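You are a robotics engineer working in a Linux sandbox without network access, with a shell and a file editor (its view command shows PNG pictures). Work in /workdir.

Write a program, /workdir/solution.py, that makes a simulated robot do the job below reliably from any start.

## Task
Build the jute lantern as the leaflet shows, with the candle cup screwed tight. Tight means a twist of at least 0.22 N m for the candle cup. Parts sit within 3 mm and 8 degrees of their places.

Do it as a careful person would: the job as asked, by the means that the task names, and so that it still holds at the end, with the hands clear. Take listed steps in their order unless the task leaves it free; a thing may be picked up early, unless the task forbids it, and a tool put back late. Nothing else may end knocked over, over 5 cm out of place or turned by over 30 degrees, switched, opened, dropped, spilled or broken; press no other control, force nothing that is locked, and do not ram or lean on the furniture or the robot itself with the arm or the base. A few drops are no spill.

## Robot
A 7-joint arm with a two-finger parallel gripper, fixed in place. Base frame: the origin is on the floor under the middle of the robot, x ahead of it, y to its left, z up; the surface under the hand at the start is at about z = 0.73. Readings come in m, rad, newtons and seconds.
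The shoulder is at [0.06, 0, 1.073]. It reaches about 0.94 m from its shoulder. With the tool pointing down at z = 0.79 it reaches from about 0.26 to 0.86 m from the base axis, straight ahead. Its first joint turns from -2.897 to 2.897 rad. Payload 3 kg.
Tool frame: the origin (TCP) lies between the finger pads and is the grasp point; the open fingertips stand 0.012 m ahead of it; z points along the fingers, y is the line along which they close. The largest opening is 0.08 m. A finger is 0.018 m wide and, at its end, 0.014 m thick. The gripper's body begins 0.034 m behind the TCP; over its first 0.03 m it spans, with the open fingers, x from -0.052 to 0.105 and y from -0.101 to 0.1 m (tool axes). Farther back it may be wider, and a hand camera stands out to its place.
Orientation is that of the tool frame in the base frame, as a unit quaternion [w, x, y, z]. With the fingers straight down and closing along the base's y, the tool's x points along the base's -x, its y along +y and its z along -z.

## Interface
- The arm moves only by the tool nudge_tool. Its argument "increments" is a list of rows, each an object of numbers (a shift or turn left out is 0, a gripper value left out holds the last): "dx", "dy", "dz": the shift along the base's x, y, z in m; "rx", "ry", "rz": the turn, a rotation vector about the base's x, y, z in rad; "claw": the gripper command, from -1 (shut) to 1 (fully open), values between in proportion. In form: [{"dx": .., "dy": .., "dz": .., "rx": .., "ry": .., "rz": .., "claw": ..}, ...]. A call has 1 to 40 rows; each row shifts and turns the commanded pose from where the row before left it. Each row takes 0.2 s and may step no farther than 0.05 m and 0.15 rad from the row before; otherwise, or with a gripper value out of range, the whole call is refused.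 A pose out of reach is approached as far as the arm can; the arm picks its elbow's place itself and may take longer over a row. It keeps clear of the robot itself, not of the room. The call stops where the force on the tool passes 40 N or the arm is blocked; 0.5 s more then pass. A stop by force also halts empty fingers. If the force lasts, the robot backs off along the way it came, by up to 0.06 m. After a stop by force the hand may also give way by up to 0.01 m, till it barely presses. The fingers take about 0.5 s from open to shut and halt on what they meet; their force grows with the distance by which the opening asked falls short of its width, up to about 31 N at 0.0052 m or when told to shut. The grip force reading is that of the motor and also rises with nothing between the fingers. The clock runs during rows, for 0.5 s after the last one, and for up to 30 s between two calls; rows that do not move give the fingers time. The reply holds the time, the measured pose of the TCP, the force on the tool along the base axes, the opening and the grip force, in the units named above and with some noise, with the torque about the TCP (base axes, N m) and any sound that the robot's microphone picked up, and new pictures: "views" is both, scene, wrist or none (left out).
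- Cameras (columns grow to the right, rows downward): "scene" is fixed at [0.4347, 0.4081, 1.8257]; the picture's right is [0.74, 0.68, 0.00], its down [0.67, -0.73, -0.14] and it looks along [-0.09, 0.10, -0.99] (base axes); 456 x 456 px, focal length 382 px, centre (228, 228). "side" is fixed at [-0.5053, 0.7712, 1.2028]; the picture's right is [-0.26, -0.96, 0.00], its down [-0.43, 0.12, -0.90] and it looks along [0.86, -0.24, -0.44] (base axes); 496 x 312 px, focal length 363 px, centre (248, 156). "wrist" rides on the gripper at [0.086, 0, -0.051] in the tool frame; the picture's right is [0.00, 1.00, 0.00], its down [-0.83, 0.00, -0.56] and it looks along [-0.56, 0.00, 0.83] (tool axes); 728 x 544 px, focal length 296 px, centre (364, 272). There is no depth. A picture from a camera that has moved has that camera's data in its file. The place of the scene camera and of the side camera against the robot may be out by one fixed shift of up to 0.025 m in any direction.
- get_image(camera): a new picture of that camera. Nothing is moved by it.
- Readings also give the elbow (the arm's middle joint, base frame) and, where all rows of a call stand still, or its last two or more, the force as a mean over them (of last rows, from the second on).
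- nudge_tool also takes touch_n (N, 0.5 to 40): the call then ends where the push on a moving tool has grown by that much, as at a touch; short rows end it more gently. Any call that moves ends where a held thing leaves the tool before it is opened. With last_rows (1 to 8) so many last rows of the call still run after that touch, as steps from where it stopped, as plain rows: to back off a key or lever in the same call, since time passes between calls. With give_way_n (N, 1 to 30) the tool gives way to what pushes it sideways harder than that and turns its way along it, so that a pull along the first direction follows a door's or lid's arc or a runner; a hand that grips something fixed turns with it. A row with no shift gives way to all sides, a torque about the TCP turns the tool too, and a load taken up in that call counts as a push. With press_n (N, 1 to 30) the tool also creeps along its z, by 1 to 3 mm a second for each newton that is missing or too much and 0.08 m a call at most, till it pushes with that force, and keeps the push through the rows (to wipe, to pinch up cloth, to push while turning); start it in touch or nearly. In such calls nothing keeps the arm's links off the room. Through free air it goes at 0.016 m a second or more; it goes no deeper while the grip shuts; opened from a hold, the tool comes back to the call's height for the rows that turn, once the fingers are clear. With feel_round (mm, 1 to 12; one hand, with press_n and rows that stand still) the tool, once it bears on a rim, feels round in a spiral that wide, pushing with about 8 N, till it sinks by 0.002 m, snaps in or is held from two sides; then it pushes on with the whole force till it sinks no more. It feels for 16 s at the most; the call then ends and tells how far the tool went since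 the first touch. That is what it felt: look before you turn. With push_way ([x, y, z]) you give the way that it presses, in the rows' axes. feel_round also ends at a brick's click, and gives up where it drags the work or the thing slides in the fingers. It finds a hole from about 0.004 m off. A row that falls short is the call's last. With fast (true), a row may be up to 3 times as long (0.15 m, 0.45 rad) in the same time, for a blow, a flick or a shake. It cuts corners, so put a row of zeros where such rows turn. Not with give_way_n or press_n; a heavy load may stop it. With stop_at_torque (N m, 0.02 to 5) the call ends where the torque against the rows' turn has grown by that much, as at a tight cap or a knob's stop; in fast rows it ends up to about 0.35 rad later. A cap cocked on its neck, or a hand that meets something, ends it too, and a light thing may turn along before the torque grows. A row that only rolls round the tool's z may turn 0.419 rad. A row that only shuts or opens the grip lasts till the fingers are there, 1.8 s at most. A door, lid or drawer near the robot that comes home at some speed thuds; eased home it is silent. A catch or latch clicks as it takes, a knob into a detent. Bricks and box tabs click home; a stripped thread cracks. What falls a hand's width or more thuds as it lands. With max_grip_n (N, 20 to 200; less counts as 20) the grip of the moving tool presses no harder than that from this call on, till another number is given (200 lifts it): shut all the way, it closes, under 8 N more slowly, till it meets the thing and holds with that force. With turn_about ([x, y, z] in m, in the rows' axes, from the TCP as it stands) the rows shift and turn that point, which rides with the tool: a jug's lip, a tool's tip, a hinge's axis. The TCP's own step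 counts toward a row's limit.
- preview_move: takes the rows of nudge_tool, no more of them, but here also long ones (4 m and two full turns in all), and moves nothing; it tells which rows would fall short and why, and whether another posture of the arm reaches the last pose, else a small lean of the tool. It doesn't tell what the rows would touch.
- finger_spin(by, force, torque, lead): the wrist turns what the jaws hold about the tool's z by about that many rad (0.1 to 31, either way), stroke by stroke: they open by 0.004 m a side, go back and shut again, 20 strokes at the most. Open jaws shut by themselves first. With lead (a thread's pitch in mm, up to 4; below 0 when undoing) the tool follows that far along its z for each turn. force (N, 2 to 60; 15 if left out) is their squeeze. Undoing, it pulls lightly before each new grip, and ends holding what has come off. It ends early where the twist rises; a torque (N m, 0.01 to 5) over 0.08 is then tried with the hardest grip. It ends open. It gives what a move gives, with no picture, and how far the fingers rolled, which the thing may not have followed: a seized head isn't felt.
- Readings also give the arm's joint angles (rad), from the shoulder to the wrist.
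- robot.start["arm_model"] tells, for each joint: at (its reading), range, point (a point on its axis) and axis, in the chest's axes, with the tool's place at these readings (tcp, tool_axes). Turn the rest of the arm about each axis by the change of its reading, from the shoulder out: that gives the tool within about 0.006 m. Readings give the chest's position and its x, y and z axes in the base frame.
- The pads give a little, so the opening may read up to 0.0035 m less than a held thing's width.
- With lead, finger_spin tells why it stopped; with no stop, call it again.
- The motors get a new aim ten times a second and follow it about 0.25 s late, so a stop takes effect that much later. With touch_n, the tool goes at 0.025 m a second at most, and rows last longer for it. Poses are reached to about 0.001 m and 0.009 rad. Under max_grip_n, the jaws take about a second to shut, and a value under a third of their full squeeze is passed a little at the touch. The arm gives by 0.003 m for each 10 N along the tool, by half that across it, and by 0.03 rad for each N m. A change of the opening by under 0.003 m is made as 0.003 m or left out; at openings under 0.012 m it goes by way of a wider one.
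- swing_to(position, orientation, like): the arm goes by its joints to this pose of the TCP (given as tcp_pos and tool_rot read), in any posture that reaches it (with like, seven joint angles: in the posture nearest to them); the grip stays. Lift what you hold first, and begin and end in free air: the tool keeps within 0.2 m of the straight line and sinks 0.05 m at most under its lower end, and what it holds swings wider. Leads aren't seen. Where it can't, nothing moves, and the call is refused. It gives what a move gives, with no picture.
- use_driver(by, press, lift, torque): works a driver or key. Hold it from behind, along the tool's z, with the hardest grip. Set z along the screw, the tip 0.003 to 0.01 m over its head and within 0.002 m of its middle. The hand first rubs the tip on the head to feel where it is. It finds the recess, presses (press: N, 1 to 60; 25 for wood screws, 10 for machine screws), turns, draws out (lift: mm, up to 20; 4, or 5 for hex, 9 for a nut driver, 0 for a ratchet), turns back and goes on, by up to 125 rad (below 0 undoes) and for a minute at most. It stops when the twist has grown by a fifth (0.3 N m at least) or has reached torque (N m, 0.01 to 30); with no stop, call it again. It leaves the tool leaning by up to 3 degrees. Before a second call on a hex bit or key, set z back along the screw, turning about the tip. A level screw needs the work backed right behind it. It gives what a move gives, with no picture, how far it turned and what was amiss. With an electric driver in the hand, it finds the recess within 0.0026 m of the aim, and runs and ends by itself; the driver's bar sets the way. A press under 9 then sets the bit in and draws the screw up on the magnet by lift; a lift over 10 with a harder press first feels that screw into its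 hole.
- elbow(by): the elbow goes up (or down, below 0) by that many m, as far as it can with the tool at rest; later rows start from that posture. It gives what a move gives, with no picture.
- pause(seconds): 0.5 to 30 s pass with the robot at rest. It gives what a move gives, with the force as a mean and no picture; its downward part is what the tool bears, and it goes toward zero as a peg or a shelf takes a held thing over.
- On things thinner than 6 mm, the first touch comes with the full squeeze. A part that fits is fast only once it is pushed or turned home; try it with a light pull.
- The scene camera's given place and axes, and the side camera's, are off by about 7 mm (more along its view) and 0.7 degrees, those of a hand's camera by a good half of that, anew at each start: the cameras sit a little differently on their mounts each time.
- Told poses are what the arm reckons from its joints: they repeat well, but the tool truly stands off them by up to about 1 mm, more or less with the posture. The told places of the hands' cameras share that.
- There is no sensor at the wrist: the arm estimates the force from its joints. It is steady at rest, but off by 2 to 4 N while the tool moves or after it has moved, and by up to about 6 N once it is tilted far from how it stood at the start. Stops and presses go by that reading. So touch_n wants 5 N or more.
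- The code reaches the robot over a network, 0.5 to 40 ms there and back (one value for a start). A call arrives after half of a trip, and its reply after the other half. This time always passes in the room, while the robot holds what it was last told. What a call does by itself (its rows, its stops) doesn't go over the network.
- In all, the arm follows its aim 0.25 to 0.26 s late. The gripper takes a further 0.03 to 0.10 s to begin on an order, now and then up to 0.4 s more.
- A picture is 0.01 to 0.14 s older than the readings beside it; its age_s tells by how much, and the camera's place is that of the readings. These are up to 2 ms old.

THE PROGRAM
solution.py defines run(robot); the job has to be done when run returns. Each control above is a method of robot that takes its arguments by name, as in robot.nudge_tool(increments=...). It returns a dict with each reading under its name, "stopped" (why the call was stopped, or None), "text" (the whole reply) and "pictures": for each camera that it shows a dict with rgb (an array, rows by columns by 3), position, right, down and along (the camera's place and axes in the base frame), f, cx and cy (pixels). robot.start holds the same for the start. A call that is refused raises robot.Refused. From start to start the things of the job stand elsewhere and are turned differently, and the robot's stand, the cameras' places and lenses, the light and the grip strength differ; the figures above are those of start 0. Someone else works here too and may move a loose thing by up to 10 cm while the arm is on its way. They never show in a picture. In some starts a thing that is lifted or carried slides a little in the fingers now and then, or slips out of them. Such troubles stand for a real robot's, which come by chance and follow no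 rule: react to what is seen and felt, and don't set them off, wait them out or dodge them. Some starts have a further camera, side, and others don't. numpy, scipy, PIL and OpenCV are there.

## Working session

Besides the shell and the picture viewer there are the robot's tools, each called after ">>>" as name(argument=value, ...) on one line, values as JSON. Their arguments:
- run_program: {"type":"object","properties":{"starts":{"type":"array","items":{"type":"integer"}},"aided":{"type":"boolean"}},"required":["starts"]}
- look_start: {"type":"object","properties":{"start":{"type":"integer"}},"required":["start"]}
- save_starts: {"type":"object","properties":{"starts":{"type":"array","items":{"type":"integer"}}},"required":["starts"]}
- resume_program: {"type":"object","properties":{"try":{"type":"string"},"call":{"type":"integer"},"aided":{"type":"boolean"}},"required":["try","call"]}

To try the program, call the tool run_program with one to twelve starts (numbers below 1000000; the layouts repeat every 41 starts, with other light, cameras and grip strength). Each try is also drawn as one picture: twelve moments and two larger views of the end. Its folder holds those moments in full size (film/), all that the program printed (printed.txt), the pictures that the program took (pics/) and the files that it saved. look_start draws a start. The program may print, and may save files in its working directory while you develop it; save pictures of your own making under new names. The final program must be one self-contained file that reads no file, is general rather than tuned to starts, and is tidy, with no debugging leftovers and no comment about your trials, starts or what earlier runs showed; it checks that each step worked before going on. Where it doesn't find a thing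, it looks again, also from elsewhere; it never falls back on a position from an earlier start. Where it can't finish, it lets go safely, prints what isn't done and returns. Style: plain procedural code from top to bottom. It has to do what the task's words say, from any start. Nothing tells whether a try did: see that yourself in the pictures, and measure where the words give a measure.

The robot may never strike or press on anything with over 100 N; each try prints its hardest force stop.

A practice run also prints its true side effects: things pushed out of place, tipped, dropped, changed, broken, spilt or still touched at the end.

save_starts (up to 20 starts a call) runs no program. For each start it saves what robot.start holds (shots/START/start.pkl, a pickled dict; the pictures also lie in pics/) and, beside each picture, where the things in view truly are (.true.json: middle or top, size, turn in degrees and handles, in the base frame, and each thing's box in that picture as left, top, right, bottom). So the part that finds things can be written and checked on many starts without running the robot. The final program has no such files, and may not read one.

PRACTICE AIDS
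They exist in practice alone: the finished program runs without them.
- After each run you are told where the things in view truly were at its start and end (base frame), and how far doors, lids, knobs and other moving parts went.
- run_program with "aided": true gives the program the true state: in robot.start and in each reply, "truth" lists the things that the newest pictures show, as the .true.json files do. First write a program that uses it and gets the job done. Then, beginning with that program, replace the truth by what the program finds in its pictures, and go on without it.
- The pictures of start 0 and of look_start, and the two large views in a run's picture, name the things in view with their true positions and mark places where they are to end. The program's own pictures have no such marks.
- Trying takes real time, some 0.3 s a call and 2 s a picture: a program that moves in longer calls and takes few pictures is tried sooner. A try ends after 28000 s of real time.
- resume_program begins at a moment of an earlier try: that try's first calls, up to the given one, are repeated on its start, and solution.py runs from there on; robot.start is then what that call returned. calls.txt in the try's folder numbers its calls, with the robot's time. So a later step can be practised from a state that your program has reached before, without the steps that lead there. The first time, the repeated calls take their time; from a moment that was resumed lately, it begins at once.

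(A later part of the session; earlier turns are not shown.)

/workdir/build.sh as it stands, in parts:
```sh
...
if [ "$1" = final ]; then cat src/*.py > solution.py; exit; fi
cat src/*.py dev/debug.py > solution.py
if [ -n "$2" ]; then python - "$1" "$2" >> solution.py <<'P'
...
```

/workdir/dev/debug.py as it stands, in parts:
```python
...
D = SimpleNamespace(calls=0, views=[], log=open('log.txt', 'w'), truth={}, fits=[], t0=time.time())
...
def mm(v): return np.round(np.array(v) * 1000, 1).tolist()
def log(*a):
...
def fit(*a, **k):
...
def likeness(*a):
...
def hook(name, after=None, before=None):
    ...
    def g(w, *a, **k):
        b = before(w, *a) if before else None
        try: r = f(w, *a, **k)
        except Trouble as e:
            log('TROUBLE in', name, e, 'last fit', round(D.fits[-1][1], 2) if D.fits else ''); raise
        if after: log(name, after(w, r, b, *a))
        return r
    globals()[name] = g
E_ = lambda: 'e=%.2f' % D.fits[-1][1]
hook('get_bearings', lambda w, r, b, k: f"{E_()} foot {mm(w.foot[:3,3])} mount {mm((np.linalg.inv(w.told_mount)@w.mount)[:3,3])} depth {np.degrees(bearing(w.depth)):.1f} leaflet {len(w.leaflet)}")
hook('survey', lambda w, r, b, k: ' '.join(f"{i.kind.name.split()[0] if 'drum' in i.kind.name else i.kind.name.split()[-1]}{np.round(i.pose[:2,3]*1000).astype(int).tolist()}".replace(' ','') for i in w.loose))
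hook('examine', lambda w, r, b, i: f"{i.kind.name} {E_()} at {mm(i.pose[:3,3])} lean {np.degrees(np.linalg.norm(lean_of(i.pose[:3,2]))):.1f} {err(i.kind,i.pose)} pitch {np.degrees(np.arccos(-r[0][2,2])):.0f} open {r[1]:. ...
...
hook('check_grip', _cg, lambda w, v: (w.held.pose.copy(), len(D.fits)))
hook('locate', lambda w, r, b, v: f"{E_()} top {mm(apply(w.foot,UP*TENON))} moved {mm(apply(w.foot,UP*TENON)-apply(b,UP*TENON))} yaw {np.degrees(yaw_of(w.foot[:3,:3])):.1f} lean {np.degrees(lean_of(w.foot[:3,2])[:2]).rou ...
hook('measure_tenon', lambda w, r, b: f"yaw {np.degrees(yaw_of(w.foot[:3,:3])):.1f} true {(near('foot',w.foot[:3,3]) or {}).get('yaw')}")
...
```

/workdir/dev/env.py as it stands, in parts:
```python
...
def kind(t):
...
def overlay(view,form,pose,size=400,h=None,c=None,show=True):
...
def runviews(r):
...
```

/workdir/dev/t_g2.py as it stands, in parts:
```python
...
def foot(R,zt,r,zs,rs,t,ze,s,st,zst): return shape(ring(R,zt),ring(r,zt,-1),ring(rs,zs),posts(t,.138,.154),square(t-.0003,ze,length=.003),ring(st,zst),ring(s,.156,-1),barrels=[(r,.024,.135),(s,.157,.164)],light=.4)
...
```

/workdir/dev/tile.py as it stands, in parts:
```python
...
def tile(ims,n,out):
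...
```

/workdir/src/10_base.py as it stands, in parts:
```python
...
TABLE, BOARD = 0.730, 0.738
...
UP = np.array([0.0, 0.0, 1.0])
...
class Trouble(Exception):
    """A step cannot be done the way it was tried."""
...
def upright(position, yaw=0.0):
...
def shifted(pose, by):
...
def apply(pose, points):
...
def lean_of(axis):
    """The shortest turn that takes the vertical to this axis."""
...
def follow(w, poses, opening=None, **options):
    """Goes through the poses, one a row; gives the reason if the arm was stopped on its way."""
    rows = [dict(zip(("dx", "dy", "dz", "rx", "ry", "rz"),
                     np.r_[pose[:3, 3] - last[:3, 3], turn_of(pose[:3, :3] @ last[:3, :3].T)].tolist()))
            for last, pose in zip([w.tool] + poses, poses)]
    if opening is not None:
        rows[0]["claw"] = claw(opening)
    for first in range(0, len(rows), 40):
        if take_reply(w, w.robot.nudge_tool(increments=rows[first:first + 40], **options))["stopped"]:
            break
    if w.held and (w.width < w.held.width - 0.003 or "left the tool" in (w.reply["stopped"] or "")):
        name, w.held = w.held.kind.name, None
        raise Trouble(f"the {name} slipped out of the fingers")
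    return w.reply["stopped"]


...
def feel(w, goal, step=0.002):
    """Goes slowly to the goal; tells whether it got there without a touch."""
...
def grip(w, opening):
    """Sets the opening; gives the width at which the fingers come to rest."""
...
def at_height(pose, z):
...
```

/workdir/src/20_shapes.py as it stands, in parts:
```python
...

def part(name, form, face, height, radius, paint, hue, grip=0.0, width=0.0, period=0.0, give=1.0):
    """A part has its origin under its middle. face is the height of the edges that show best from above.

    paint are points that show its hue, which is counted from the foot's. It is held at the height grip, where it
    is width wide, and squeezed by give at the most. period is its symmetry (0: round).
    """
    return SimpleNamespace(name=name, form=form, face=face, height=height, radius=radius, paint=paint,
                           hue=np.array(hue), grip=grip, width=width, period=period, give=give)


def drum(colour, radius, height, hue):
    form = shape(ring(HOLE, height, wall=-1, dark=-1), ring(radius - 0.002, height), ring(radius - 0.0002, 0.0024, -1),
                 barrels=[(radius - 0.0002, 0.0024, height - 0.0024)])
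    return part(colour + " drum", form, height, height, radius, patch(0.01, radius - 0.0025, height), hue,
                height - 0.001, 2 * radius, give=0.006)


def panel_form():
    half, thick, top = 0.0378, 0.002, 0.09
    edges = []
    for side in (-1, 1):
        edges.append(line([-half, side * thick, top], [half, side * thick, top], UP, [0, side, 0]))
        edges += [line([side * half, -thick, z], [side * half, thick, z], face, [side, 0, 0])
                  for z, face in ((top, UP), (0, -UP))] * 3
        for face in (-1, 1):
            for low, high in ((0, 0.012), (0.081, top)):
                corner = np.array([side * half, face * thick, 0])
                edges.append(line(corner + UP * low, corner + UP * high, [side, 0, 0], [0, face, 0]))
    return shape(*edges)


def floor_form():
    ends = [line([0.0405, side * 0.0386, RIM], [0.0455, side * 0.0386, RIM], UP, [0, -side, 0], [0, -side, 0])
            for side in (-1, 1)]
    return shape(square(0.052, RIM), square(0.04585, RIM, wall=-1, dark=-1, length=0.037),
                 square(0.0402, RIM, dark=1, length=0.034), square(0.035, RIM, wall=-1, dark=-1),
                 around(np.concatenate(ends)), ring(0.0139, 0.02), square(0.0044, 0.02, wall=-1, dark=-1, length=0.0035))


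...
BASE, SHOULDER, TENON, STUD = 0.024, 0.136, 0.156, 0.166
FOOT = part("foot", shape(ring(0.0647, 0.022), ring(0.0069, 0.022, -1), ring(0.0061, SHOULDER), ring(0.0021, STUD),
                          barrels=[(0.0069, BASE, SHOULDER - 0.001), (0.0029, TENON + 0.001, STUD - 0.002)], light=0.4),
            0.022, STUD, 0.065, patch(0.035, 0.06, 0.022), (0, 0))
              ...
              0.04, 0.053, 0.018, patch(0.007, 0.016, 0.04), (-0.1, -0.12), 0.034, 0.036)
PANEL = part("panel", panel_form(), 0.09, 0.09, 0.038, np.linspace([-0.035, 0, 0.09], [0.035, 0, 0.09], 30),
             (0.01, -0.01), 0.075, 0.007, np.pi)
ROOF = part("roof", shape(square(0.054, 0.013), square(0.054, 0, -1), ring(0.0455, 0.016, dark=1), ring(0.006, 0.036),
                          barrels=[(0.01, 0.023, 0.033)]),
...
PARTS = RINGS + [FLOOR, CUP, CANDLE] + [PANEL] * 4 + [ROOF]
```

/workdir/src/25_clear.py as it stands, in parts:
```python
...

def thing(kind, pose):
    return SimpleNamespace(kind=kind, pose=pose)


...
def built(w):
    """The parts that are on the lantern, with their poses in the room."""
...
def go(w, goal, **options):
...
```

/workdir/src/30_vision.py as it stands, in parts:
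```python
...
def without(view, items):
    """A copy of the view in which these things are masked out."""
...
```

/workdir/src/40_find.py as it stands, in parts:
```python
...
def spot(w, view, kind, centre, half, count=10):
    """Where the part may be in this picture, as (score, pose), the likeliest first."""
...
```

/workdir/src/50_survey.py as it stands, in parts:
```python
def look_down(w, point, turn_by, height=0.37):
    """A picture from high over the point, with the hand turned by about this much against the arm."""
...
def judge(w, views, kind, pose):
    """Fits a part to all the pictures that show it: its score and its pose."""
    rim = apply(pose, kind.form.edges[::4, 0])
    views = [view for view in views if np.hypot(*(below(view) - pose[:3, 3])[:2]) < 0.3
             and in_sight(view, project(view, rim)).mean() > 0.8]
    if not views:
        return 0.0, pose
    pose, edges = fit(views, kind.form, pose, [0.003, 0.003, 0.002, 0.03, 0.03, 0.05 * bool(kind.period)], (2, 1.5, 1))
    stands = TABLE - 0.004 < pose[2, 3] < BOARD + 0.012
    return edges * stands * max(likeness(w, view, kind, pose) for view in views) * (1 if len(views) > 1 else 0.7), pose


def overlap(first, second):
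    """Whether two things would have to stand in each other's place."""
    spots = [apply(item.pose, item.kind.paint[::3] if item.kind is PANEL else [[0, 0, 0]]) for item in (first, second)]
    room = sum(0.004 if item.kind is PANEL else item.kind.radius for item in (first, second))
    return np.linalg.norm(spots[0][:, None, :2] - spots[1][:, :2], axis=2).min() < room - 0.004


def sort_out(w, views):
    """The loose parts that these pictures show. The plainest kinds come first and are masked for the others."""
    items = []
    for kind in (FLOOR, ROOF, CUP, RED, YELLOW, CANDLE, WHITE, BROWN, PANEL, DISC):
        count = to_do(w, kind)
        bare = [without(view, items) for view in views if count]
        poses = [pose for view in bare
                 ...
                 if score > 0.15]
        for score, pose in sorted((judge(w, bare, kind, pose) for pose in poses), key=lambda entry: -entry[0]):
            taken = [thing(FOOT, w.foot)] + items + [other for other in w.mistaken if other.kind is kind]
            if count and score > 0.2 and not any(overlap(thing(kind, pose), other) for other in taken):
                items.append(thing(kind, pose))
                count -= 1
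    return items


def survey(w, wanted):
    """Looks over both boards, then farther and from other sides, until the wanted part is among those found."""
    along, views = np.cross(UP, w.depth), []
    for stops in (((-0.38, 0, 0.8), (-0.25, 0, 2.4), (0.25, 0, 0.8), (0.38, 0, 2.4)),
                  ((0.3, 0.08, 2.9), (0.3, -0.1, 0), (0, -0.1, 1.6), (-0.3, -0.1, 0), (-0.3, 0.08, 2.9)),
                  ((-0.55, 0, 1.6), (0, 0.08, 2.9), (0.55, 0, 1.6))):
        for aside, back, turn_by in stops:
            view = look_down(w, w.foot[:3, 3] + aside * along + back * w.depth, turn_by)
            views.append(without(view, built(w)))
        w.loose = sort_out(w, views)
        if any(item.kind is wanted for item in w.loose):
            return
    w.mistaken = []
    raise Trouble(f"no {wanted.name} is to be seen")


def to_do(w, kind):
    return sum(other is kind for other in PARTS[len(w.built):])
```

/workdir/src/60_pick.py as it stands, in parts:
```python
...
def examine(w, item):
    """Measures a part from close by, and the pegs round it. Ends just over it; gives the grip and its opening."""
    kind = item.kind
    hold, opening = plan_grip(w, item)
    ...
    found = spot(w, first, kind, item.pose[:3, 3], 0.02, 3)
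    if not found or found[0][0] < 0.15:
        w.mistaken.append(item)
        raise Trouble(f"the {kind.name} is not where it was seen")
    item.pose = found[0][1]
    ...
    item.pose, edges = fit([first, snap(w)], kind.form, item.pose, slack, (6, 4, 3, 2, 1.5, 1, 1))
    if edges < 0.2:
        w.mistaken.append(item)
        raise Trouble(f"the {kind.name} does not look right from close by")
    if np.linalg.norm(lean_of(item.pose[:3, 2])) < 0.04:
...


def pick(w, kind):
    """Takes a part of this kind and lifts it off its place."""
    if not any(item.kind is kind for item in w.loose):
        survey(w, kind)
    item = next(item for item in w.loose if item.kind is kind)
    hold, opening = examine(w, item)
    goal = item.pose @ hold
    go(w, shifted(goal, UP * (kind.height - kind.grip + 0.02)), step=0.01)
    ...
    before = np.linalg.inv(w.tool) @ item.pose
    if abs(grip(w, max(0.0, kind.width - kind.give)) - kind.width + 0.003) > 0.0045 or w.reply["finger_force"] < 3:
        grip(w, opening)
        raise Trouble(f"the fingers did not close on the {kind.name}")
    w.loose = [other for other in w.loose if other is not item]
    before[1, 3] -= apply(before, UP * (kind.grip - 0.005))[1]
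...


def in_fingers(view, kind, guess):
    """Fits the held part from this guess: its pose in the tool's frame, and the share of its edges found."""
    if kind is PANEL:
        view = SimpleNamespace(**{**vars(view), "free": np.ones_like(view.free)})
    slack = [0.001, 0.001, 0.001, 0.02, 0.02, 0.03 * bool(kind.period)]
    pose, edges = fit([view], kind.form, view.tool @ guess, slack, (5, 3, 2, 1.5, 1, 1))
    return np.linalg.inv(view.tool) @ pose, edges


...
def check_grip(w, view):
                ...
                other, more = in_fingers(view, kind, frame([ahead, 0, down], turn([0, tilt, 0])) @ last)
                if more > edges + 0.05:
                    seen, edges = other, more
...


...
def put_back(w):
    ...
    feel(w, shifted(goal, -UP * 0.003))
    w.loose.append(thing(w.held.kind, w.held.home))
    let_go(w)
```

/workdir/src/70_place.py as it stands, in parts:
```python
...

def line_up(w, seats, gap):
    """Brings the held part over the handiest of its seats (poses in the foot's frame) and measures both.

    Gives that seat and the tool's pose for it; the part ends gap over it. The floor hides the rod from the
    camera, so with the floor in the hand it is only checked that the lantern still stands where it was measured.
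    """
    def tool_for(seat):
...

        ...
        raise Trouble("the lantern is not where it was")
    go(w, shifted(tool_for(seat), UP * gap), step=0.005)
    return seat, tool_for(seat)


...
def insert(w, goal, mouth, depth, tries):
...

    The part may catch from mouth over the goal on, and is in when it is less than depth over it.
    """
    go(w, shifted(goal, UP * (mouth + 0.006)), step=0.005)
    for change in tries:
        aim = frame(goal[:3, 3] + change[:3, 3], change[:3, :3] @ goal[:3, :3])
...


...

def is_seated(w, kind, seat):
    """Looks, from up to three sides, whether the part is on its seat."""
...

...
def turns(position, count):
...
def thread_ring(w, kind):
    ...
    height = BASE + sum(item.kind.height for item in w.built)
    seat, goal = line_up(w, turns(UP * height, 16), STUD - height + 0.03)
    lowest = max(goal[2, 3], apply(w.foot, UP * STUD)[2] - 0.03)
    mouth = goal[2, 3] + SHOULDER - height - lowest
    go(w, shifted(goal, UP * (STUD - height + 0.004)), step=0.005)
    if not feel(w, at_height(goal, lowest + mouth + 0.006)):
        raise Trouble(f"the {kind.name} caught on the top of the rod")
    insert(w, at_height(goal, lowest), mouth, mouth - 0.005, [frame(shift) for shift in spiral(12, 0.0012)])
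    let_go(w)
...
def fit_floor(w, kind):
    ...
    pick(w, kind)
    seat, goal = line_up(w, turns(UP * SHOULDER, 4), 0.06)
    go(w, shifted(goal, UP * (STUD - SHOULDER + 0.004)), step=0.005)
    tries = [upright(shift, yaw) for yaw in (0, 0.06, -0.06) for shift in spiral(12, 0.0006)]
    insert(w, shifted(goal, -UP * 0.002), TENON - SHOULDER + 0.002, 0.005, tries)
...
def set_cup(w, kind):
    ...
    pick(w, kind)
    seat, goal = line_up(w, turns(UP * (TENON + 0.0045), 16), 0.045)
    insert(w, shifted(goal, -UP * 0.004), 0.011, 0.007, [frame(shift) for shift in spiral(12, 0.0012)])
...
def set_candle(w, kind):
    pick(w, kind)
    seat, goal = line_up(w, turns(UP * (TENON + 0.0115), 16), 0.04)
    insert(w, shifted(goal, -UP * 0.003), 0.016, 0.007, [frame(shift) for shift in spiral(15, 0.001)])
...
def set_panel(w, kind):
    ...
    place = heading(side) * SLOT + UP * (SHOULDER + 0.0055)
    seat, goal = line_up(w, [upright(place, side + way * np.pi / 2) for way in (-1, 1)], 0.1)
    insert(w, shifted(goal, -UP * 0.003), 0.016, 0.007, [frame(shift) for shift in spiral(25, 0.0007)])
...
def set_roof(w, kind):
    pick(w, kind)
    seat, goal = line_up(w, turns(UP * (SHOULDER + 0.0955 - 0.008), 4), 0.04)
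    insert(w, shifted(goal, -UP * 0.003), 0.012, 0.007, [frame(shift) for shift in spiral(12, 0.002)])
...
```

```bash
cd /workdir && python - <<'E'
def sub(f,a,b):
    s=open(f).read(); assert s.count(a)==1,(f,a,s.count(a)); open(f,'w').write(s.replace(a,b))
f='src/10_base.py'
sub(f,'''    if w.held and (w.width < w.held.width - 0.003 or "left the tool" in (w.reply["stopped"] or "")):
''','''    if w.held and (w.width < 0.6 * w.held.width or w.reply["finger_force"] < 1.5):
''')
f='src/20_shapes.py'
sub(f,'period=0.0, give=1.0):','period=0.0, soft=False):')
sub(f,"    is width wide, and squeezed by give at the most. period is its symmetry (0: round).","    is width wide. period is its symmetry (0: round).")
sub(f,'period=period, give=give)','period=period, soft=soft)')
sub(f,'give=0.006)','soft=True)')
f='src/25_clear.py'
sub(f,'''def thing(kind, pose):
    return SimpleNamespace(kind=kind, pose=pose)''','''def thing(kind, pose, score=1.0):
    return SimpleNamespace(kind=kind, pose=pose, score=score)''')
f='src/50_survey.py'
sub(f,'''    stands = TABLE - 0.004 < pose[2, 3] < BOARD + 0.012
    return edges * stands * max(likeness(w, view, kind, pose) for view in views) * (1 if len(views) > 1 else 0.7), pose
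''','''    stands = TABLE - 0.004 < pose[2, 3] < BOARD + 0.012
    doubts = 0.7 ** (len(views) < 2) * 0.4 ** sum(other.kind is kind and overlap(thing(kind, pose), other) for other in w.mistaken)
    return edges * stands * max(likeness(w, view, kind, pose) for view in views) * doubts, pose
''')
sub(f,'room = sum(0.004 if item.kind is PANEL','room = sum(0.008 if item.kind is PANEL')
sub(f,'''            taken = [thing(FOOT, w.foot)] + items + [other for other in w.mistaken if other.kind is kind]
            if count and score > 0.2 and not any(overlap(thing(kind, pose), other) for other in taken):
                items.append(thing(kind, pose))
''','''            if count and score > 0.15 and not any(overlap(thing(kind, pose), other) for other in [thing(FOOT, w.foot)] + items):
                items.append(thing(kind, pose, score))
''')
s=open(f).read(); a=s.index('def survey'); b=s.index('def to_do')
s=s[:a]+'''def survey(w, wanted):
    """Gives a loose part of this kind. Until it is sure of one, it looks over both boards, then farther round."""
    along, views = np.cross(UP, w.depth), []
    for stops in (((-0.38, 0, 0.8), (-0.25, 0, 2.4), (0.25, 0, 0.8), (0.38, 0, 2.4)),
                  ((0.3, 0.08, 2.9), (0.3, -0.1, 0), (0, -0.1, 1.6), (-0.3, -0.1, 0), (-0.3, 0.08, 2.9)),
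                  ((-0.55, 0, 1.6), (0, 0.08, 2.9), (0.55, 0, 1.6))):
        if any(item.kind is wanted and item.score > 0.33 for item in w.loose):
            break
        for aside, back, turn_by in stops:
            view = look_down(w, w.foot[:3, 3] + aside * along + back * w.depth, turn_by)
            views.append(without(view, built(w)))
        w.loose = sort_out(w, views)
    for item in w.loose:
        if item.kind is wanted:
            return item
    w.mistaken = []
    raise Trouble(f"no {wanted.name} is to be seen")


'''+s[b:]
open(f,'w').write(s)
f='src/60_pick.py'
sub(f,'''    if not found or found[0][0] < 0.15:
        w.mistaken.append(item)
''','''    if not found or found[0][0] < 0.12:
''')
sub(f,'''    if edges < 0.2:
        w.mistaken.append(item)
''','''    if edges < 0.2:
''')
sub(f,'''    if not any(item.kind is kind for item in w.loose):
        survey(w, kind)
    item = next(item for item in w.loose if item.kind is kind)
    hold, opening = examine(w, item)
''','''    item = survey(w, kind)
    try:
        hold, opening = examine(w, item)
    except Trouble:
        w.mistaken.append(item)
        raise
''')
sub(f,'''    if abs(grip(w, max(0.0, kind.width - kind.give)) - kind.width + 0.003) > 0.0045 or w.reply["finger_force"] < 3:
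        grip(w, opening)
        raise Trouble(f"the fingers did not close on the {kind.name}")
''','''    close_on(w, kind, opening)
''')
sub(f,'''def pick(w, kind):''','''def close_on(w, kind, opening):
    """Grips the part. A soft one is squeezed only a little, so that its hole stays round."""
    for squeeze in (0.006, 0.007, 0.005, 0.008) if kind.soft else (kind.width,):
        if -0.0075 < grip(w, kind.width - squeeze) - kind.width < 0.0015 and w.reply["finger_force"] > 3:
            return
        grip(w, opening)
    raise Trouble(f"the fingers did not close on the {kind.name}")


def pick(w, kind):''')
sub(f,'if more > edges + 0.05:','if more > edges + 0.08:')
sub(f,'''    w.loose.append(thing(w.held.kind, w.held.home))
''','')
f='src/70_place.py'
sub(f,'def line_up(w, seats, gap):','def line_up(w, seats, gap, near):')
sub(f,'''    Gives that seat and the tool's pose for it; the part ends gap over it. The floor hides the rod from the
    camera, so with the floor in the hand it is only checked that the lantern still stands where it was measured.''','''    They are measured gap apart and end near apart. Gives the seat and the tool's pose for it. The floor hides the
    rod from the camera, so with it in the hand it is only checked that the lantern stands where it was measured.''')
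sub(f,'''    go(w, shifted(tool_for(seat), UP * gap), step=0.005)
''','''    for height in gap, near:
        go(w, shifted(tool_for(seat), UP * height), step=0.005)
''')
sub(f,'''    The part may catch from mouth over the goal on, and is in when it is less than depth over it.
    """
    go(w, shifted(goal, UP * (mouth + 0.006)), step=0.005)
''','''    The narrow way begins mouth over the goal; the part is in when it is less than depth over the goal.
    """
''')
sub(f,'''turns(UP * height, 16), STUD - height + 0.03)''','''turns(UP * height, 16), STUD - height + 0.03, STUD - height + 0.004)''')
sub(f,'''    go(w, shifted(goal, UP * (STUD - height + 0.004)), step=0.005)
    if not feel(w, at_height(goal, lowest + mouth + 0.006)):
        raise Trouble(f"the {kind.name} caught on the top of the rod")
''','')
sub(f,'''4), 0.06)
    go(w, shifted(goal, UP * (STUD - SHOULDER + 0.004)), step=0.005)
''','''4), 0.06, STUD - SHOULDER + 0.004)
''')
sub(f,'16), 0.045)','16), 0.045, 0.013)')
sub(f,'16), 0.04)','16), 0.04, 0.019)')
sub(f,'(-1, 1)], 0.1)','(-1, 1)], 0.1, 0.019)')
sub(f,'4), 0.04)','4), 0.04, 0.015)')
d='dev/debug.py'
sub(d,"hook('survey', lambda w, r, b, k: ' '.join(","hook('survey', lambda w, r, b, k: '' if b == D.calls else ' '.join(")
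sub(d,'''.replace(' ','') for i in w.loose))''','''.replace(' ','')+'%d'%(100*i.score) for i in w.loose), lambda w, k: D.calls)''')
sub(d,"if after: log(name, after(w, r, b, *a))","if after and after(w, r, b, *a): log(name, after(w, r, b, *a))")
sub(d,"E_ = lambda: 'e=%.2f' % D.fits[-1][1]","E_ = lambda n=1: 'e=%.2f' % max(f[1] for f in D.fits[-n:])")
sub(d,'''f"{E_()} top {mm''','''f"{E_(5 if len(w.built) > 7 else 1)} top {mm''')
E
cat > /tmp/a.py <<'E'
exec(open('/workdir/dev/env.py').read())
o=[];o2=[]
for r in ('022','026_start2','027_start3','027_start5'):
    V=runviews(r)
    for a,b in zip(V[1:],V[2:]):
        if a.by=='examine' and b.by=='examine':
            it=min(b.w.loose,key=lambda i:np.hypot(*(i.pose[:2,3]-b.tool[:2,3])))
            if it.kind is PANEL:
                p0=spot(a.w,a,PANEL,it.pose[:3,3],.02,3)[0]
                p,e=fit([a,b],PANEL.form,p0[1],[0.003, 0.003, 0.003, 0.05, 0.05, 0.05],(6, 4, 3, 2, 1.5, 1, 1))
                t=min([t for t in b.truth if 'panel' in t['name']],key=lambda t:np.hypot(*(np.array(t['centre'])-p[:3,3])[:2]))
                o.append('%.2f %.2f %s %.0f'%(p0[0],e,str(mm(apply(p,UP*.045)-t['centre'])).replace(' ',''),np.degrees(np.linalg.norm(lean_of(p[:3,2])))))
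    for v in V[1:]:
        if v.by=='is_seated' and PARTS[len(v.w.built)] is PANEL: 
            p=v.w.foot@v.w.aim if getattr(v.w,'aim',None) is not None else None
            if p is not None: o2.append('%.2f'%fit([v],PANEL.form,p,[.001,.001,.002,.01,.01,.03],(4,3,2,1.5,1))[1])
print('; '.join(o)); print(o2)
E
python /tmp/a.py; ./build.sh; python -c "import solution"; rm -f log.txt
```

```text
0.33 0.28 [0.1,0.4,4.4] 2; 0.24 0.24 [3.2,-4.7,-0.2] 0; 0.51 0.46 [-0.0,0.2,-0.2] 1; 0.50 0.47 [-1.0,0.4,0.2] 0; 0.46 0.38 [-0.7,-1.4,-0.8] 1; 0.38 0.47 [-0.6,0.3,-1.1] 1; 0.44 0.48 [-0.9,-0.1,-1.0] 0; 0.43 0.40 [-0.1,-1.1,-1.1] 0; 0.50 0.44 [-0.1,0.2,-0.1] 0; 0.44 0.45 [0.0,-0.9,1.0] 2; 0.46 0.49 [-0.5,-0.1,-0.2] 1; 0.23 0.20 [102.0,-89.3,-3.3] 2; 0.53 0.43 [-0.3,-0.8,-0.0] 0; 0.64 0.58 [0.2,-0.1,0.4] 0; 0.63 0.52 [0.1,-1.1,0.8] 1; 0.61 0.49 [-0.3,-0.1,0.2] 0; 0.59 0.53 [0.1,0.0,-0.3] 0; 0.55 0.48 [-1.6,-1.0,0.4] 1
['0.44', '0.54', '0.46', '0.44', '0.55', '0.53', '0.51', '0.47', '0.52', '0.56', '0.65', '0.59']
```

```bash
cd /workdir && cat > /tmp/a.py <<'E'
exec(open('/workdir/dev/env.py').read())
S=[]
for r in ('022','026_start2','027_start3','027_start5'):
    V=runviews(r)
    for a,b in zip(V[1:],V[2:]):
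        if a.by=='examine' and b.by=='examine':
            it=min(b.w.loose,key=lambda i:np.hypot(*(i.pose[:2,3]-b.tool[:2,3])))
            if it.kind is PANEL:
                t=min([t for t in b.truth if 'panel' in t['name']],key=lambda t:np.hypot(*(np.array(t['centre'])-it.pose[:3,3])[:2])); S.append((a,b,it,t))
src=open('/workdir/src/20_shapes.py').read(); src=src[src.index('def panel_form'):src.index('def floor_form')]
for th,n in ((.002,3),(.002,1),(.0022,3),(.0025,1),(.0025,3)):
    exec(src.replace('0.002,',str(th)+',').replace('] * 3','] * %d'%n)); PANEL.form=panel_form(); R=[]
    for a,b,it,t in S:
        p0=spot(a.w,a,PANEL,it.pose[:3,3],.02,3)[0]
        p,e=fit([a,b],PANEL.form,p0[1],[0.003, 0.003, 0.003, 0.05, 0.05, 0.05],(6, 4, 3, 2, 1.5, 1, 1))
        R.append('%d/%d/%.0f'%(p0[0]*100,e*100,min(99,1000*np.linalg.norm(apply(p,UP*.045)-t['centre']))))
    print(th,n,*R)
ims=[]
for k in (0,1,11):
    a,b,it,t=S[k]; p=upright(np.array(t['centre'])-UP*.045,np.radians(t['yaw'])) if k<11 else it.pose
    ims+=[overlay(a,PANEL.form,p,330),overlay(b,PANEL.form,p,330)]
tile(ims[::2]+ims[1::2],3,'v/a.png')
E
python /tmp/a.py
```

```text
0.002 3 33/28/4 24/24/6 51/45/0 50/46/1 45/37/2 38/47/1 44/47/1 43/40/2 49/44/0 43/44/1 45/48/1 22/20/99 52/43/1 63/57/0 62/52/1 60/48/0 59/53/0 54/47/2
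0.002 1 40/40/0 32/35/1 41/38/0 39/40/1 38/36/2 27/42/1 35/41/1 32/37/2 39/39/0 32/40/1 38/42/1 21/29/99 49/40/1 55/51/0 53/49/1 52/43/0 51/52/0 44/44/1
0.0022 3 39/33/3 24/24/6 58/49/0 57/49/1 61/43/2 53/47/1 52/50/1 59/46/2 60/52/0 51/43/1 58/54/1 20/19/99 62/44/1 73/62/1 75/63/1 68/59/0 74/61/0 61/57/1
0.0025 1 54/57/0 68/50/1 64/59/0 63/56/1 64/45/2 51/58/1 56/57/1 63/51/2 66/57/0 62/55/1 71/70/1 9/22/99 60/55/0 83/69/1 78/68/1 73/67/0 81/76/0 70/61/2
0.0025 3 38/31/3 23/24/6 69/61/0 69/57/1 68/46/2 57/59/1 60/59/1 66/50/2 69/58/0 67/55/1 72/69/1 20/19/99 65/55/0 86/70/1 82/68/1 76/68/0 82/73/0 74/61/2
```

View /workdir/v/a.png

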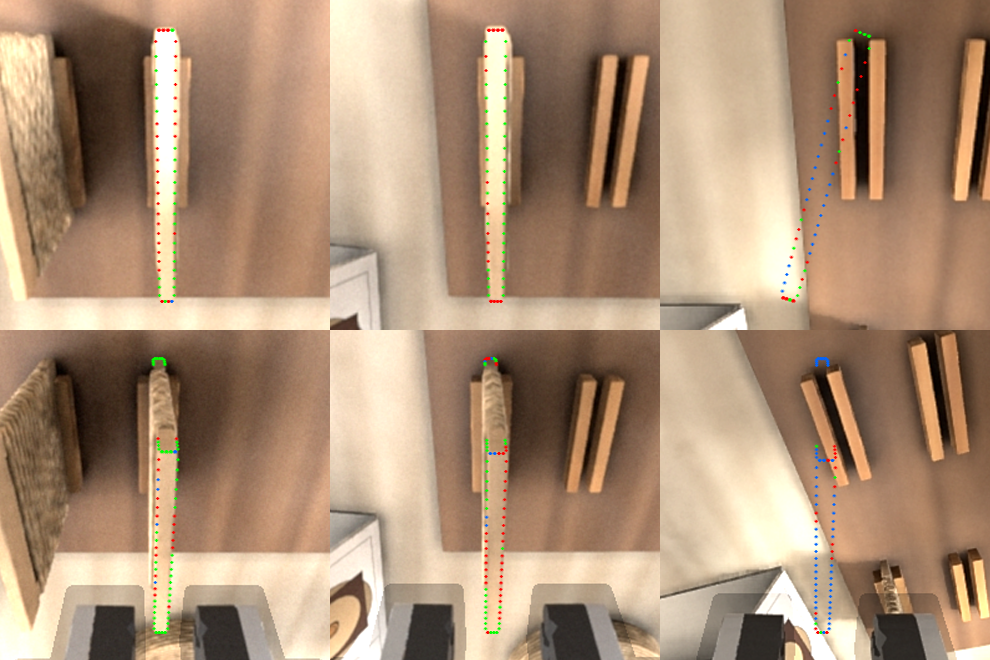

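```bash
cd /workdir && python - <<'E'
def sub(f,a,b):
    s=open(f).read(); assert s.count(a)==1,(f,a,s.count(a)); open(f,'w').write(s.replace(a,b))
f='src/20_shapes.py'
sub(f,'''def panel_form():
    half, thick, top = 0.0378, 0.002, 0.09
    edges = []
''','''def panel_form(thick, end_weight):
    half, top, edges = 0.0378, 0.09, []
''')
sub(f,'(0, -UP))] * 3','(0, -UP))] * end_weight')
sub(f,'"panel", panel_form(),','"panel", panel_form(0.0025, 1),')
sub(f,'''ROOF = part(''','''EDGE_ON = panel_form(0.002, 3)
ROOF = part(''')
f='src/60_pick.py'
sub(f,'''    if kind is PANEL:
        view = SimpleNamespace(**{**vars(view), "free": np.ones_like(view.free)})
''','''    form = kind.form
    if kind is PANEL:  # seen edge on, and standing out in front of the fingers
        form, view = EDGE_ON, SimpleNamespace(**{**vars(view), "free": np.ones_like(view.free)})
''')
sub(f,'fit([view], kind.form, view.tool @ guess','fit([view], form, view.tool @ guess')
sub(f,'    if edges < 0.2:\n','    if edges < 0.3:\n')
E
grep -h "\] examine" runs/02[0-9]*/log.txt | grep -o "examine [a-z ]*e=[0-9.]*" | sed 's/examine //' | sort -t= -k2 -n | head -6 | tr '\n' ';'; ./build.sh; python -c "import solution"; rm -f log.txt
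cat > dev/sum.py <<'E'
import sys,glob,re
for d in sorted(glob.glob('/workdir/runs/%s*'%sys.argv[1])):
    L=open(d+'/log.txt').read().split('\n'); out=[]; step=''
    for l in L:
        if '=====' in l: step=l.split('=====')[1].split()[0]
        m=re.search(r'insert calls (\d+)',l)
        if m and int(m.group(1))>2: out.append('%s:%dhops'%(step,(int(m.group(1))-2)//2))
        if 'TROUBLE' in l and not re.search('in (pick|draw_tight)',l) or 'in pick' in l and ('fingers' in l): out.append('%s:%s T(%s)'%(step,l.split(']')[0][1:],l.split('TROUBLE in ')[1][:60]))
        if 'HEARD' in l: out.append('%s:%s %s'%(step,l.split(']')[0][1:],l.split('HEARD')[1][:25]))
        if 'check_grip' in l and 'n=1 ' not in l and 'TROUBLE' not in l: out.append('%s:%s'%(step,l.split('check_grip')[1].replace('  ',' ')))
        if 'passed its limit' in l: out.append(step+':40N')
        if 'draw_tight' in l and 'TROUBLE' not in l: out.append(l.split('] ',1)[1][:28])
        if 'is_seated' in l and 'views 1' not in l: out.append(step+':'+l.split('is_seated')[1][:50])
        if 'Traceback' in l or 'Error' in l: out.append(l)
    print(d.split('/')[-1],'; '.join(out))
E
```

```text
floor e=0.38;roof e=0.43;roof e=0.44;panel e=0.46;yellow drum e=0.50;panel e=0.51;
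```

>>> run_program(starts=[0,4,6,8,9,10], aided=true)

```text
start 0: the program ran to its end; ended at 913 s after 484 calls; force stops 0; side effects: none; picture: runs/030_start0/film.png
truly, at the start (base frame, m): wound drum middle [0.239, 0.776, 0.749], turned 48.0 degrees; walnut disc middle [-0.041, 0.732, 0.743], turned -51.0 degrees; wound drum middle [0.028, 0.759, 0.749], turned 159.0 degrees; walnut disc middle [0.059, 0.654, 0.743], turned -139.0 degrees; wound drum middle [0.181, 0.723, 0.748], turned 85.0 degrees; walnut disc middle [0.122, 0.611, 0.743], turned -121.0 degrees; wound drum middle [0.211, 0.649, 0.747], turned -84.0 degrees; slotted lantern floor middle [0.441, 0.324, 0.748], turned 122.0 degrees; battery candle middle [0.66, 0.203, 0.764], turned 144.0 degrees; wound shade panel middle [0.548, 0.4, 0.783], turned -45.0 degrees; wound shade panel middle [0.583, 0.435, 0.783], turned -45.0 degrees; wound shade panel middle [0.647, 0.301, 0.783], turned -45.0 degrees; wound shade panel middle [0.682, 0.336, 0.783], turned -45.0 degrees; lantern roof middle [0.55, 0.111, 0.755], turned -45.0 degrees; candle cup middle [0.507, 0.237, 0.75], turned -12.0 degrees; shade board middle [0.537, 0.29, 0.739], turned -45.0 degrees
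truly, at the end (base frame, m): wound drum middle [0.349, 0.519, 0.765], turned -101.0 degrees; walnut disc middle [0.349, 0.518, 0.843], turned -108.0 degrees; wound drum middle [0.349, 0.518, 0.797], turned 92.0 degrees; walnut disc middle [0.349, 0.518, 0.781], turned 121.0 degrees; wound drum middle [0.349, 0.518, 0.828], turned 41.0 degrees; walnut disc middle [0.349, 0.518, 0.813], turned -133.0 degrees; wound drum middle [0.349, 0.519, 0.857], turned -116.0 degrees; slotted lantern floor middle [0.349, 0.519, 0.876], turned 125.0 degrees; battery candle middle [0.349, 0.52, 0.924], turned 180.0 degrees; wound shade panel middle [0.314, 0.494, 0.917], turned -55.0 degrees; wound shade panel middle [0.374, 0.484, 0.917], turned -145.0 degrees; wound shade panel middle [0.385, 0.543, 0.917], turned -55.0 degrees; wound shade panel middle [0.326, 0.552, 0.917], turned -145.0 degrees; lantern roof middle [0.35, 0.52, 0.97], turned 35.0 degrees; candle cup middle [0.349, 0.519, 0.898], turned -93.0 degrees; lantern foot middle [0.349, 0.519, 0.813], turned -57.0 degrees
solution.py:1251: RuntimeWarning: invalid value encountered in arccos
  hook('examine', lambda w, r, b, i: f"{i.kind.name} {E_()} at {mm(i.pose[:3,3])} lean {np.degrees(np.linalg.norm(lean_of(i.pose[:3,2]))):.1f} {err(i.kind,i.pose)} pitch {np.degrees(np.arccos(-r[0][2,2])):.0f} open {r[1]:.3f} wrist {wrist_angle(w.tool):.1f} room {mm(clearance(i.pose@r[0],r[1],obstacles(w,i.pose[:3,3],but=i)))}")
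The lantern is built.

start 4: the program ran to its end; ended at 895 s after 484 calls; force stops 1, the hardest at 44 N; side effects: none; picture: runs/030_start4/film.png
truly, at the start (base frame, m): wound drum middle [0.594, 0.484, 0.749], turned -2.0 degrees; walnut disc middle [0.428, 0.405, 0.743], turned -171.0 degrees; wound drum middle [0.512, 0.475, 0.749], turned 139.0 degrees; walnut disc middle [0.397, 0.609, 0.743], turned -1.0 degrees; wound drum middle [0.485, 0.327, 0.748], turned 15.0 degrees; walnut disc middle [0.377, 0.416, 0.743], turned 175.0 degrees; wound drum middle [0.403, 0.526, 0.747], turned -74.0 degrees; slotted lantern floor middle [0.363, -0.118, 0.748], turned -13.0 degrees; battery candle middle [0.483, -0.089, 0.764], turned -71.0 degrees; wound shade panel middle [0.548, -0.053, 0.783], turned -90.0 degrees; wound shade panel middle [0.598, -0.053, 0.783], turned -90.0 degrees; wound shade panel middle [0.548, -0.193, 0.783], turned -90.0 degrees; wound shade panel middle [0.598, -0.193, 0.783], turned -90.0 degrees; lantern roof middle [0.374, -0.268, 0.756], turned -118.0 degrees; candle cup middle [0.496, -0.273, 0.75], turned 134.0 degrees; shade board middle [0.463, -0.123, 0.739], turned -90.0 degrees
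truly, at the end (base frame, m): wound drum middle [0.513, 0.169, 0.765], turned -12.0 degrees; walnut disc middle [0.514, 0.17, 0.813], turned 143.0 degrees; wound drum middle [0.514, 0.169, 0.797], turned 107.0 degrees; walnut disc middle [0.514, 0.169, 0.781], turned -55.0 degrees; wound drum middle [0.514, 0.17, 0.828], turned -17.0 degrees; walnut disc middle [0.515, 0.17, 0.843], turned 125.0 degrees; wound drum middle [0.514, 0.17, 0.857], turned -129.0 degrees; slotted lantern floor middle [0.514, 0.17, 0.876], turned -10.0 degrees; battery candle middle [0.515, 0.169, 0.924], turned -12.0 degrees; wound shade panel middle [0.472, 0.177, 0.917], turned -100.0 degrees; wound shade panel middle [0.506, 0.128, 0.917], turned 170.0 degrees; wound shade panel middle [0.557, 0.162, 0.917], turned -100.0 degrees; wound shade panel middle [0.521, 0.21, 0.917], turned 170.0 degrees; lantern roof middle [0.514, 0.169, 0.971], turned -10.0 degrees; candle cup middle [0.514, 0.17, 0.898], turned 78.0 degrees; lantern foot middle [0.514, 0.17, 0.813], turned -100.0 degrees
The lantern is built.

start 6: the program ran to its end; ended at 1214 s after 647 calls; force stops 0; side effects: none; picture: runs/030_start6/film.png
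truly, at the start (base frame, m): wound drum middle [0.517, 0.274, 0.749], turned -161.0 degrees; walnut disc middle [0.438, 0.544, 0.743], turned 25.0 degrees; wound drum middle [0.562, 0.478, 0.749], turned 146.0 degrees; walnut disc middle [0.432, 0.47, 0.743], turned 68.0 degrees; wound drum middle [0.633, 0.393, 0.748], turned 124.0 degrees; walnut disc middle [0.491, 0.468, 0.743], turned -21.0 degrees; wound drum middle [0.507, 0.383, 0.747], turned 46.0 degrees; slotted lantern floor middle [0.458, -0.097, 0.748], turned -1.0 degrees; battery candle middle [0.578, -0.16, 0.764], turned 107.0 degrees; wound shade panel middle [0.621, -0.072, 0.783], turned -91.0 degrees; wound shade panel middle [0.671, -0.073, 0.783], turned -91.0 degrees; wound shade panel middle [0.619, -0.212, 0.783], turned -91.0 degrees; wound shade panel middle [0.669, -0.213, 0.783], turned -91.0 degrees; lantern roof middle [0.519, -0.282, 0.756], turned -160.0 degrees; candle cup middle [0.551, -0.081, 0.75], turned 89.0 degrees; lantern foot middle [0.565, 0.12, 0.813], turned -90.0 degrees
truly, at the end (base frame, m): wound drum middle [0.563, 0.119, 0.765], turned 167.0 degrees; walnut disc middle [0.563, 0.119, 0.843], turned -17.0 degrees; wound drum middle [0.563, 0.119, 0.797], turned 96.0 degrees; walnut disc middle [0.564, 0.119, 0.813], turned -5.0 degrees; wound drum middle [0.564, 0.119, 0.828], turned 90.0 degrees; walnut disc middle [0.563, 0.12, 0.781], turned -12.0 degrees; wound drum middle [0.564, 0.119, 0.857], turned 13.0 degrees; slotted lantern floor middle [0.563, 0.119, 0.876], turned -12.0 degrees; battery candle middle [0.563, 0.119, 0.924], turned 3.0 degrees; wound shade panel middle [0.555, 0.079, 0.917], turned 168.0 degrees; wound shade panel middle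 [0.606, 0.111, 0.917], turned -102.0 degrees; wound shade panel middle [0.572, 0.16, 0.917], turned 168.0 degrees; wound shade panel middle [0.521, 0.128, 0.917], turned -102.0 degrees; lantern roof middle [0.562, 0.117, 0.97], turned -102.0 degrees; candle cup middle [0.563, 0.119, 0.898], turned 18.0 degrees; lantern foot middle [0.563, 0.119, 0.813], turned -100.0 degrees
Setback: the walnut disc slipped out of the fingers.
Setback: the walnut disc slipped out of the fingers.
Setback: the candle cup does not go in.
Setback: the candle is not where it was seen.
The lantern is built.

start 8: the program ran to its end; ended at 926 s after 493 calls; force stops 0; side effects: none; picture: runs/030_start8/film.png
truly, at the start (base frame, m): wound drum middle [0.413, 0.423, 0.748], turned 157.0 degrees; walnut disc middle [0.503, 0.506, 0.743], turned 46.0 degrees; wound drum middle [0.613, 0.481, 0.749], turned 77.0 degrees; walnut disc middle [0.496, 0.592, 0.743], turned -32.0 degrees; wound drum middle [0.417, 0.608, 0.745], turned 141.0 degrees; walnut disc middle [0.574, 0.582, 0.743], turned -101.0 degrees; wound drum middle [0.561, 0.354, 0.747], turned 85.0 degrees; slotted lantern floor middle [0.465, -0.062, 0.748], turned -76.0 degrees; battery candle middle [0.579, -0.137, 0.764], turned 84.0 degrees; wound shade panel middle [0.66, -0.044, 0.783], turned -89.0 degrees; wound shade panel middle [0.71, -0.044, 0.783], turned -89.0 degrees; wound shade panel middle [0.662, -0.184, 0.783], turned -89.0 degrees; wound shade panel middle [0.712, -0.184, 0.783], turned -89.0 degrees; lantern roof middle [0.555, -0.254, 0.756], turned -96.0 degrees; candle cup middle [0.615, -0.015, 0.75], turned 108.0 degrees; lantern foot middle [0.615, 0.17, 0.813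], turned -90.0 degrees
truly, at the end (base frame, m): wound drum middle [0.615, 0.17, 0.765], turned 125.0 degrees; walnut disc middle [0.615, 0.171, 0.843], turned 13.0 degrees; wound drum middle [0.615, 0.17, 0.797], turned 57.0 degrees; walnut disc middle [0.615, 0.17, 0.781], turned -83.0 degrees; wound drum middle [0.615, 0.17, 0.828], turned 87.0 degrees; walnut disc middle [0.615, 0.17, 0.813], turned -134.0 degrees; wound drum middle [0.616, 0.17, 0.857], turned 53.0 degrees; slotted lantern floor middle [0.615, 0.17, 0.876], turned -102.0 degrees; battery candle middle [0.614, 0.17, 0.924], turned 140.0 degrees; wound shade panel middle [0.573, 0.179, 0.917], turned -102.0 degrees; wound shade panel middle [0.657, 0.161, 0.917], turned -102.0 degrees; wound shade panel middle [0.624, 0.212, 0.917], turned 168.0 degrees; wound shade panel middle [0.606, 0.128, 0.917], turned 168.0 degrees; lantern roof middle [0.614, 0.169, 0.97], turned -102.0 degrees; candle cup middle [0.615, 0.17, 0.898], turned 31.0 degrees; lantern foot middle [0.615, 0.17, 0.813], turned -100.0 degrees
Setback: the walnut disc is not where it was seen.
The lantern is built.

start 9: the program ran to its end; ended at 999 s after 536 calls; force stops 0; side effects: none; picture: runs/030_start9/film.png
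truly, at the start (base frame, m): wound drum middle [0.273, 0.592, 0.749], turned -77.0 degrees; walnut disc middle [-0.056, 0.623, 0.743], turned -133.0 degrees; wound drum middle [0.023, 0.582, 0.749], turned 101.0 degrees; walnut disc middle [0.107, 0.55, 0.743], turned 40.0 degrees; wound drum middle [0.16, 0.73, 0.748], turned 132.0 degrees; walnut disc middle [0.104, 0.465, 0.743], turned -109.0 degrees; wound drum middle [0.187, 0.536, 0.747], turned 81.0 degrees; slotted lantern floor middle [0.342, 0.189, 0.748], turned -86.0 degrees; battery candle middle [0.513, 0.137, 0.764], turned 150.0 degrees; wound shade panel middle [0.494, 0.284, 0.783], turned -42.0 degrees; wound shade panel middle [0.528, 0.321, 0.783], turned -42.0 degrees; wound shade panel middle [0.598, 0.191, 0.783], turned -42.0 degrees; wound shade panel middle [0.632, 0.228, 0.783], turned -42.0 degrees; lantern roof middle [0.58, 0.059, 0.756], turned -142.0 degrees; candle cup middle [0.428, 0.258, 0.75], turned -41.0 degrees; lantern foot middle [0.315, 0.414, 0.813], turned -45.0 degrees
truly, at the end (base frame, m): wound drum middle [0.316, 0.413, 0.765], turned -42.0 degrees; walnut disc middle [0.315, 0.412, 0.843], turned -165.0 degrees; wound drum middle [0.315, 0.413, 0.797], turned 64.0 degrees; walnut disc middle [0.315, 0.413, 0.813], turned -62.0 degrees; wound drum middle [0.315, 0.413, 0.828], turned 91.0 degrees; walnut disc middle [0.316, 0.413, 0.781], turned -166.0 degrees; wound drum middle [0.316, 0.413, 0.857], turned 45.0 degrees; slotted lantern floor middle [0.315, 0.413, 0.876], turned -59.0 degrees; battery candle middle [0.315, 0.414, 0.924], turned 180.0 degrees; wound shade panel middle [0.278, 0.391, 0.917], turned -59.0 degrees; wound shade panel middle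 [0.338, 0.376, 0.917], turned -149.0 degrees; wound shade panel middle [0.352, 0.436, 0.917], turned -59.0 degrees; wound shade panel middle [0.293, 0.45, 0.917], turned -149.0 degrees; lantern roof middle [0.315, 0.412, 0.97], turned -59.0 degrees; candle cup middle [0.315, 0.413, 0.898], turned -163.0 degrees; lantern foot middle [0.315, 0.413, 0.813], turned -57.0 degrees
Setback: the walnut disc is not where it was seen.
solution.py:1251: RuntimeWarning: invalid value encountered in arccos
  hook('examine', lambda w, r, b, i: f"{i.kind.name} {E_()} at {mm(i.pose[:3,3])} lean {np.degrees(np.linalg.norm(lean_of(i.pose[:3,2]))):.1f} {err(i.kind,i.pose)} pitch {np.degrees(np.arccos(-r[0][2,2])):.0f} open {r[1]:.3f} wrist {wrist_angle(w.tool):.1f} room {mm(clearance(i.pose@r[0],r[1],obstacles(w,i.pose[:3,3],but=i)))}")
The lantern is built.

start 10: the program ran to its end; ended at 866 s after 477 calls; force stops 0; side effects: none; picture: runs/030_start10/film.png
truly, at the start (base frame, m): wound drum middle [0.562, 0.463, 0.749], turned 30.0 degrees; walnut disc middle [0.456, 0.644, 0.743], turned -101.0 degrees; wound drum middle [0.506, 0.559, 0.749], turned 71.0 degrees; walnut disc middle [0.383, 0.564, 0.743], turned 83.0 degrees; wound drum middle [0.556, 0.364, 0.748], turned 39.0 degrees; walnut disc middle [0.421, 0.425, 0.743], turned 150.0 degrees; wound drum middle [0.485, 0.455, 0.747], turned -90.0 degrees; slotted lantern floor middle [0.386, 0.012, 0.748], turned -96.0 degrees; battery candle middle [0.529, 0.036, 0.764], turned -160.0 degrees; wound shade panel middle [0.569, -0.018, 0.783], turned -96.0 degrees; wound shade panel middle [0.618, -0.023, 0.783], turned -96.0 degrees; wound shade panel middle [0.554, -0.157, 0.783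], turned -96.0 degrees; wound shade panel middle [0.603, -0.162, 0.783], turned -96.0 degrees; lantern roof middle [0.388, -0.115, 0.756], turned 86.0 degrees; candle cup middle [0.49, -0.182, 0.75], turned 53.0 degrees; drum board middle [0.485, 0.515, 0.737], turned -90.0 degrees
truly, at the end (base frame, m): wound drum middle [0.515, 0.22, 0.765], turned -32.0 degrees; walnut disc middle [0.514, 0.22, 0.813], turned -132.0 degrees; wound drum middle [0.514, 0.22, 0.797], turned 39.0 degrees; walnut disc middle [0.515, 0.22, 0.843], turned 51.0 degrees; wound drum middle [0.514, 0.22, 0.828], turned 25.0 degrees; walnut disc middle [0.514, 0.219, 0.781], turned 164.0 degrees; wound drum middle [0.514, 0.22, 0.857], turned -122.0 degrees; slotted lantern floor middle [0.514, 0.22, 0.876], turned -95.0 degrees; battery candle middle [0.514, 0.219, 0.924], turned 172.0 degrees; wound shade panel middle [0.472, 0.224, 0.917], turned -95.0 degrees; wound shade panel middle [0.518, 0.262, 0.917], turned 175.0 degrees; wound shade panel middle [0.557, 0.216, 0.917], turned -95.0 degrees; wound shade panel middle [0.511, 0.177, 0.917], turned 175.0 degrees; lantern roof middle [0.516, 0.22, 0.971], turned 175.0 degrees; candle cup middle [0.514, 0.22, 0.898], turned 0.0 degrees; lantern foot middle [0.514, 0.22, 0.813], turned -99.0 degrees
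The lantern is built.
```

```bash
cd /workdir && python dev/sum.py 030
```

```text
030_start0 1:0hops; 1:62 v17  thud; 2:0hops; 3:0hops; 4:0hops; 5:0hops; 6:0hops; 7:0hops; draw_tight True turned 12.6 ; 16: e=0.68 n=31 slide [-0.5, 0.0, 6.4] twist [-0.1 -0.3 -0.1] err [0.5, 0.0, 1.2] yaw 0.1
030_start10 1:0hops; 2:0hops; 3:0hops; 4:0hops; 5:1hops; 6:0hops; 7:0hops; draw_tight True turned 9.6 [
030_start4 1:0hops; 2:0hops; 3:0hops; 4:0hops; 5:0hops; 6:0hops; 7:0hops; 9:4hops; draw_tight True turned 10.0 ; 15:40N
030_start6 1:0hops; 2:0hops; 3:1hops; 4:126 v33  thud; 4: False walnut disc views 3 like 0.02 e=0.47 off [-; 4:0hops; 5:0hops; 6:219 v56  thud; 6: False walnut disc views 3 like 0.00 e=0.32 off [-; 6:0hops; 7: e=0.54 n=31 slide [-2.9, -0.0, 1.8] twist [-0.6 -1.1 -0. ] err [-2.0, 0.8, 1.8] yaw -0.0; 7:0hops; 9:380 v92 T(insert the candle cup does not go in last fit 0.2); draw_tight True turned 10.1 ; 11:472 v115 T(examine the candle is not where it was seen last fit 0.14)
030_start8 1:0hops; 1:54 v17  thud; 2:0hops; 3:0hops; 4:115 v31 T(examine the walnut disc is not where it was seen last fit 0.); 4:0hops; 5:0hops; 6:0hops; 7:0hops; draw_tight True turned 10.1 
030_start9 1:4hops; 2:0hops; 3:0hops; 4:127 v31 T(examine the walnut disc is not where it was seen last fit 0.); 4:0hops; 5:4hops; 6:0hops; 7:0hops; 9:1hops; draw_tight False turned 4.7 ; draw_tight True turned 11.9 
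```

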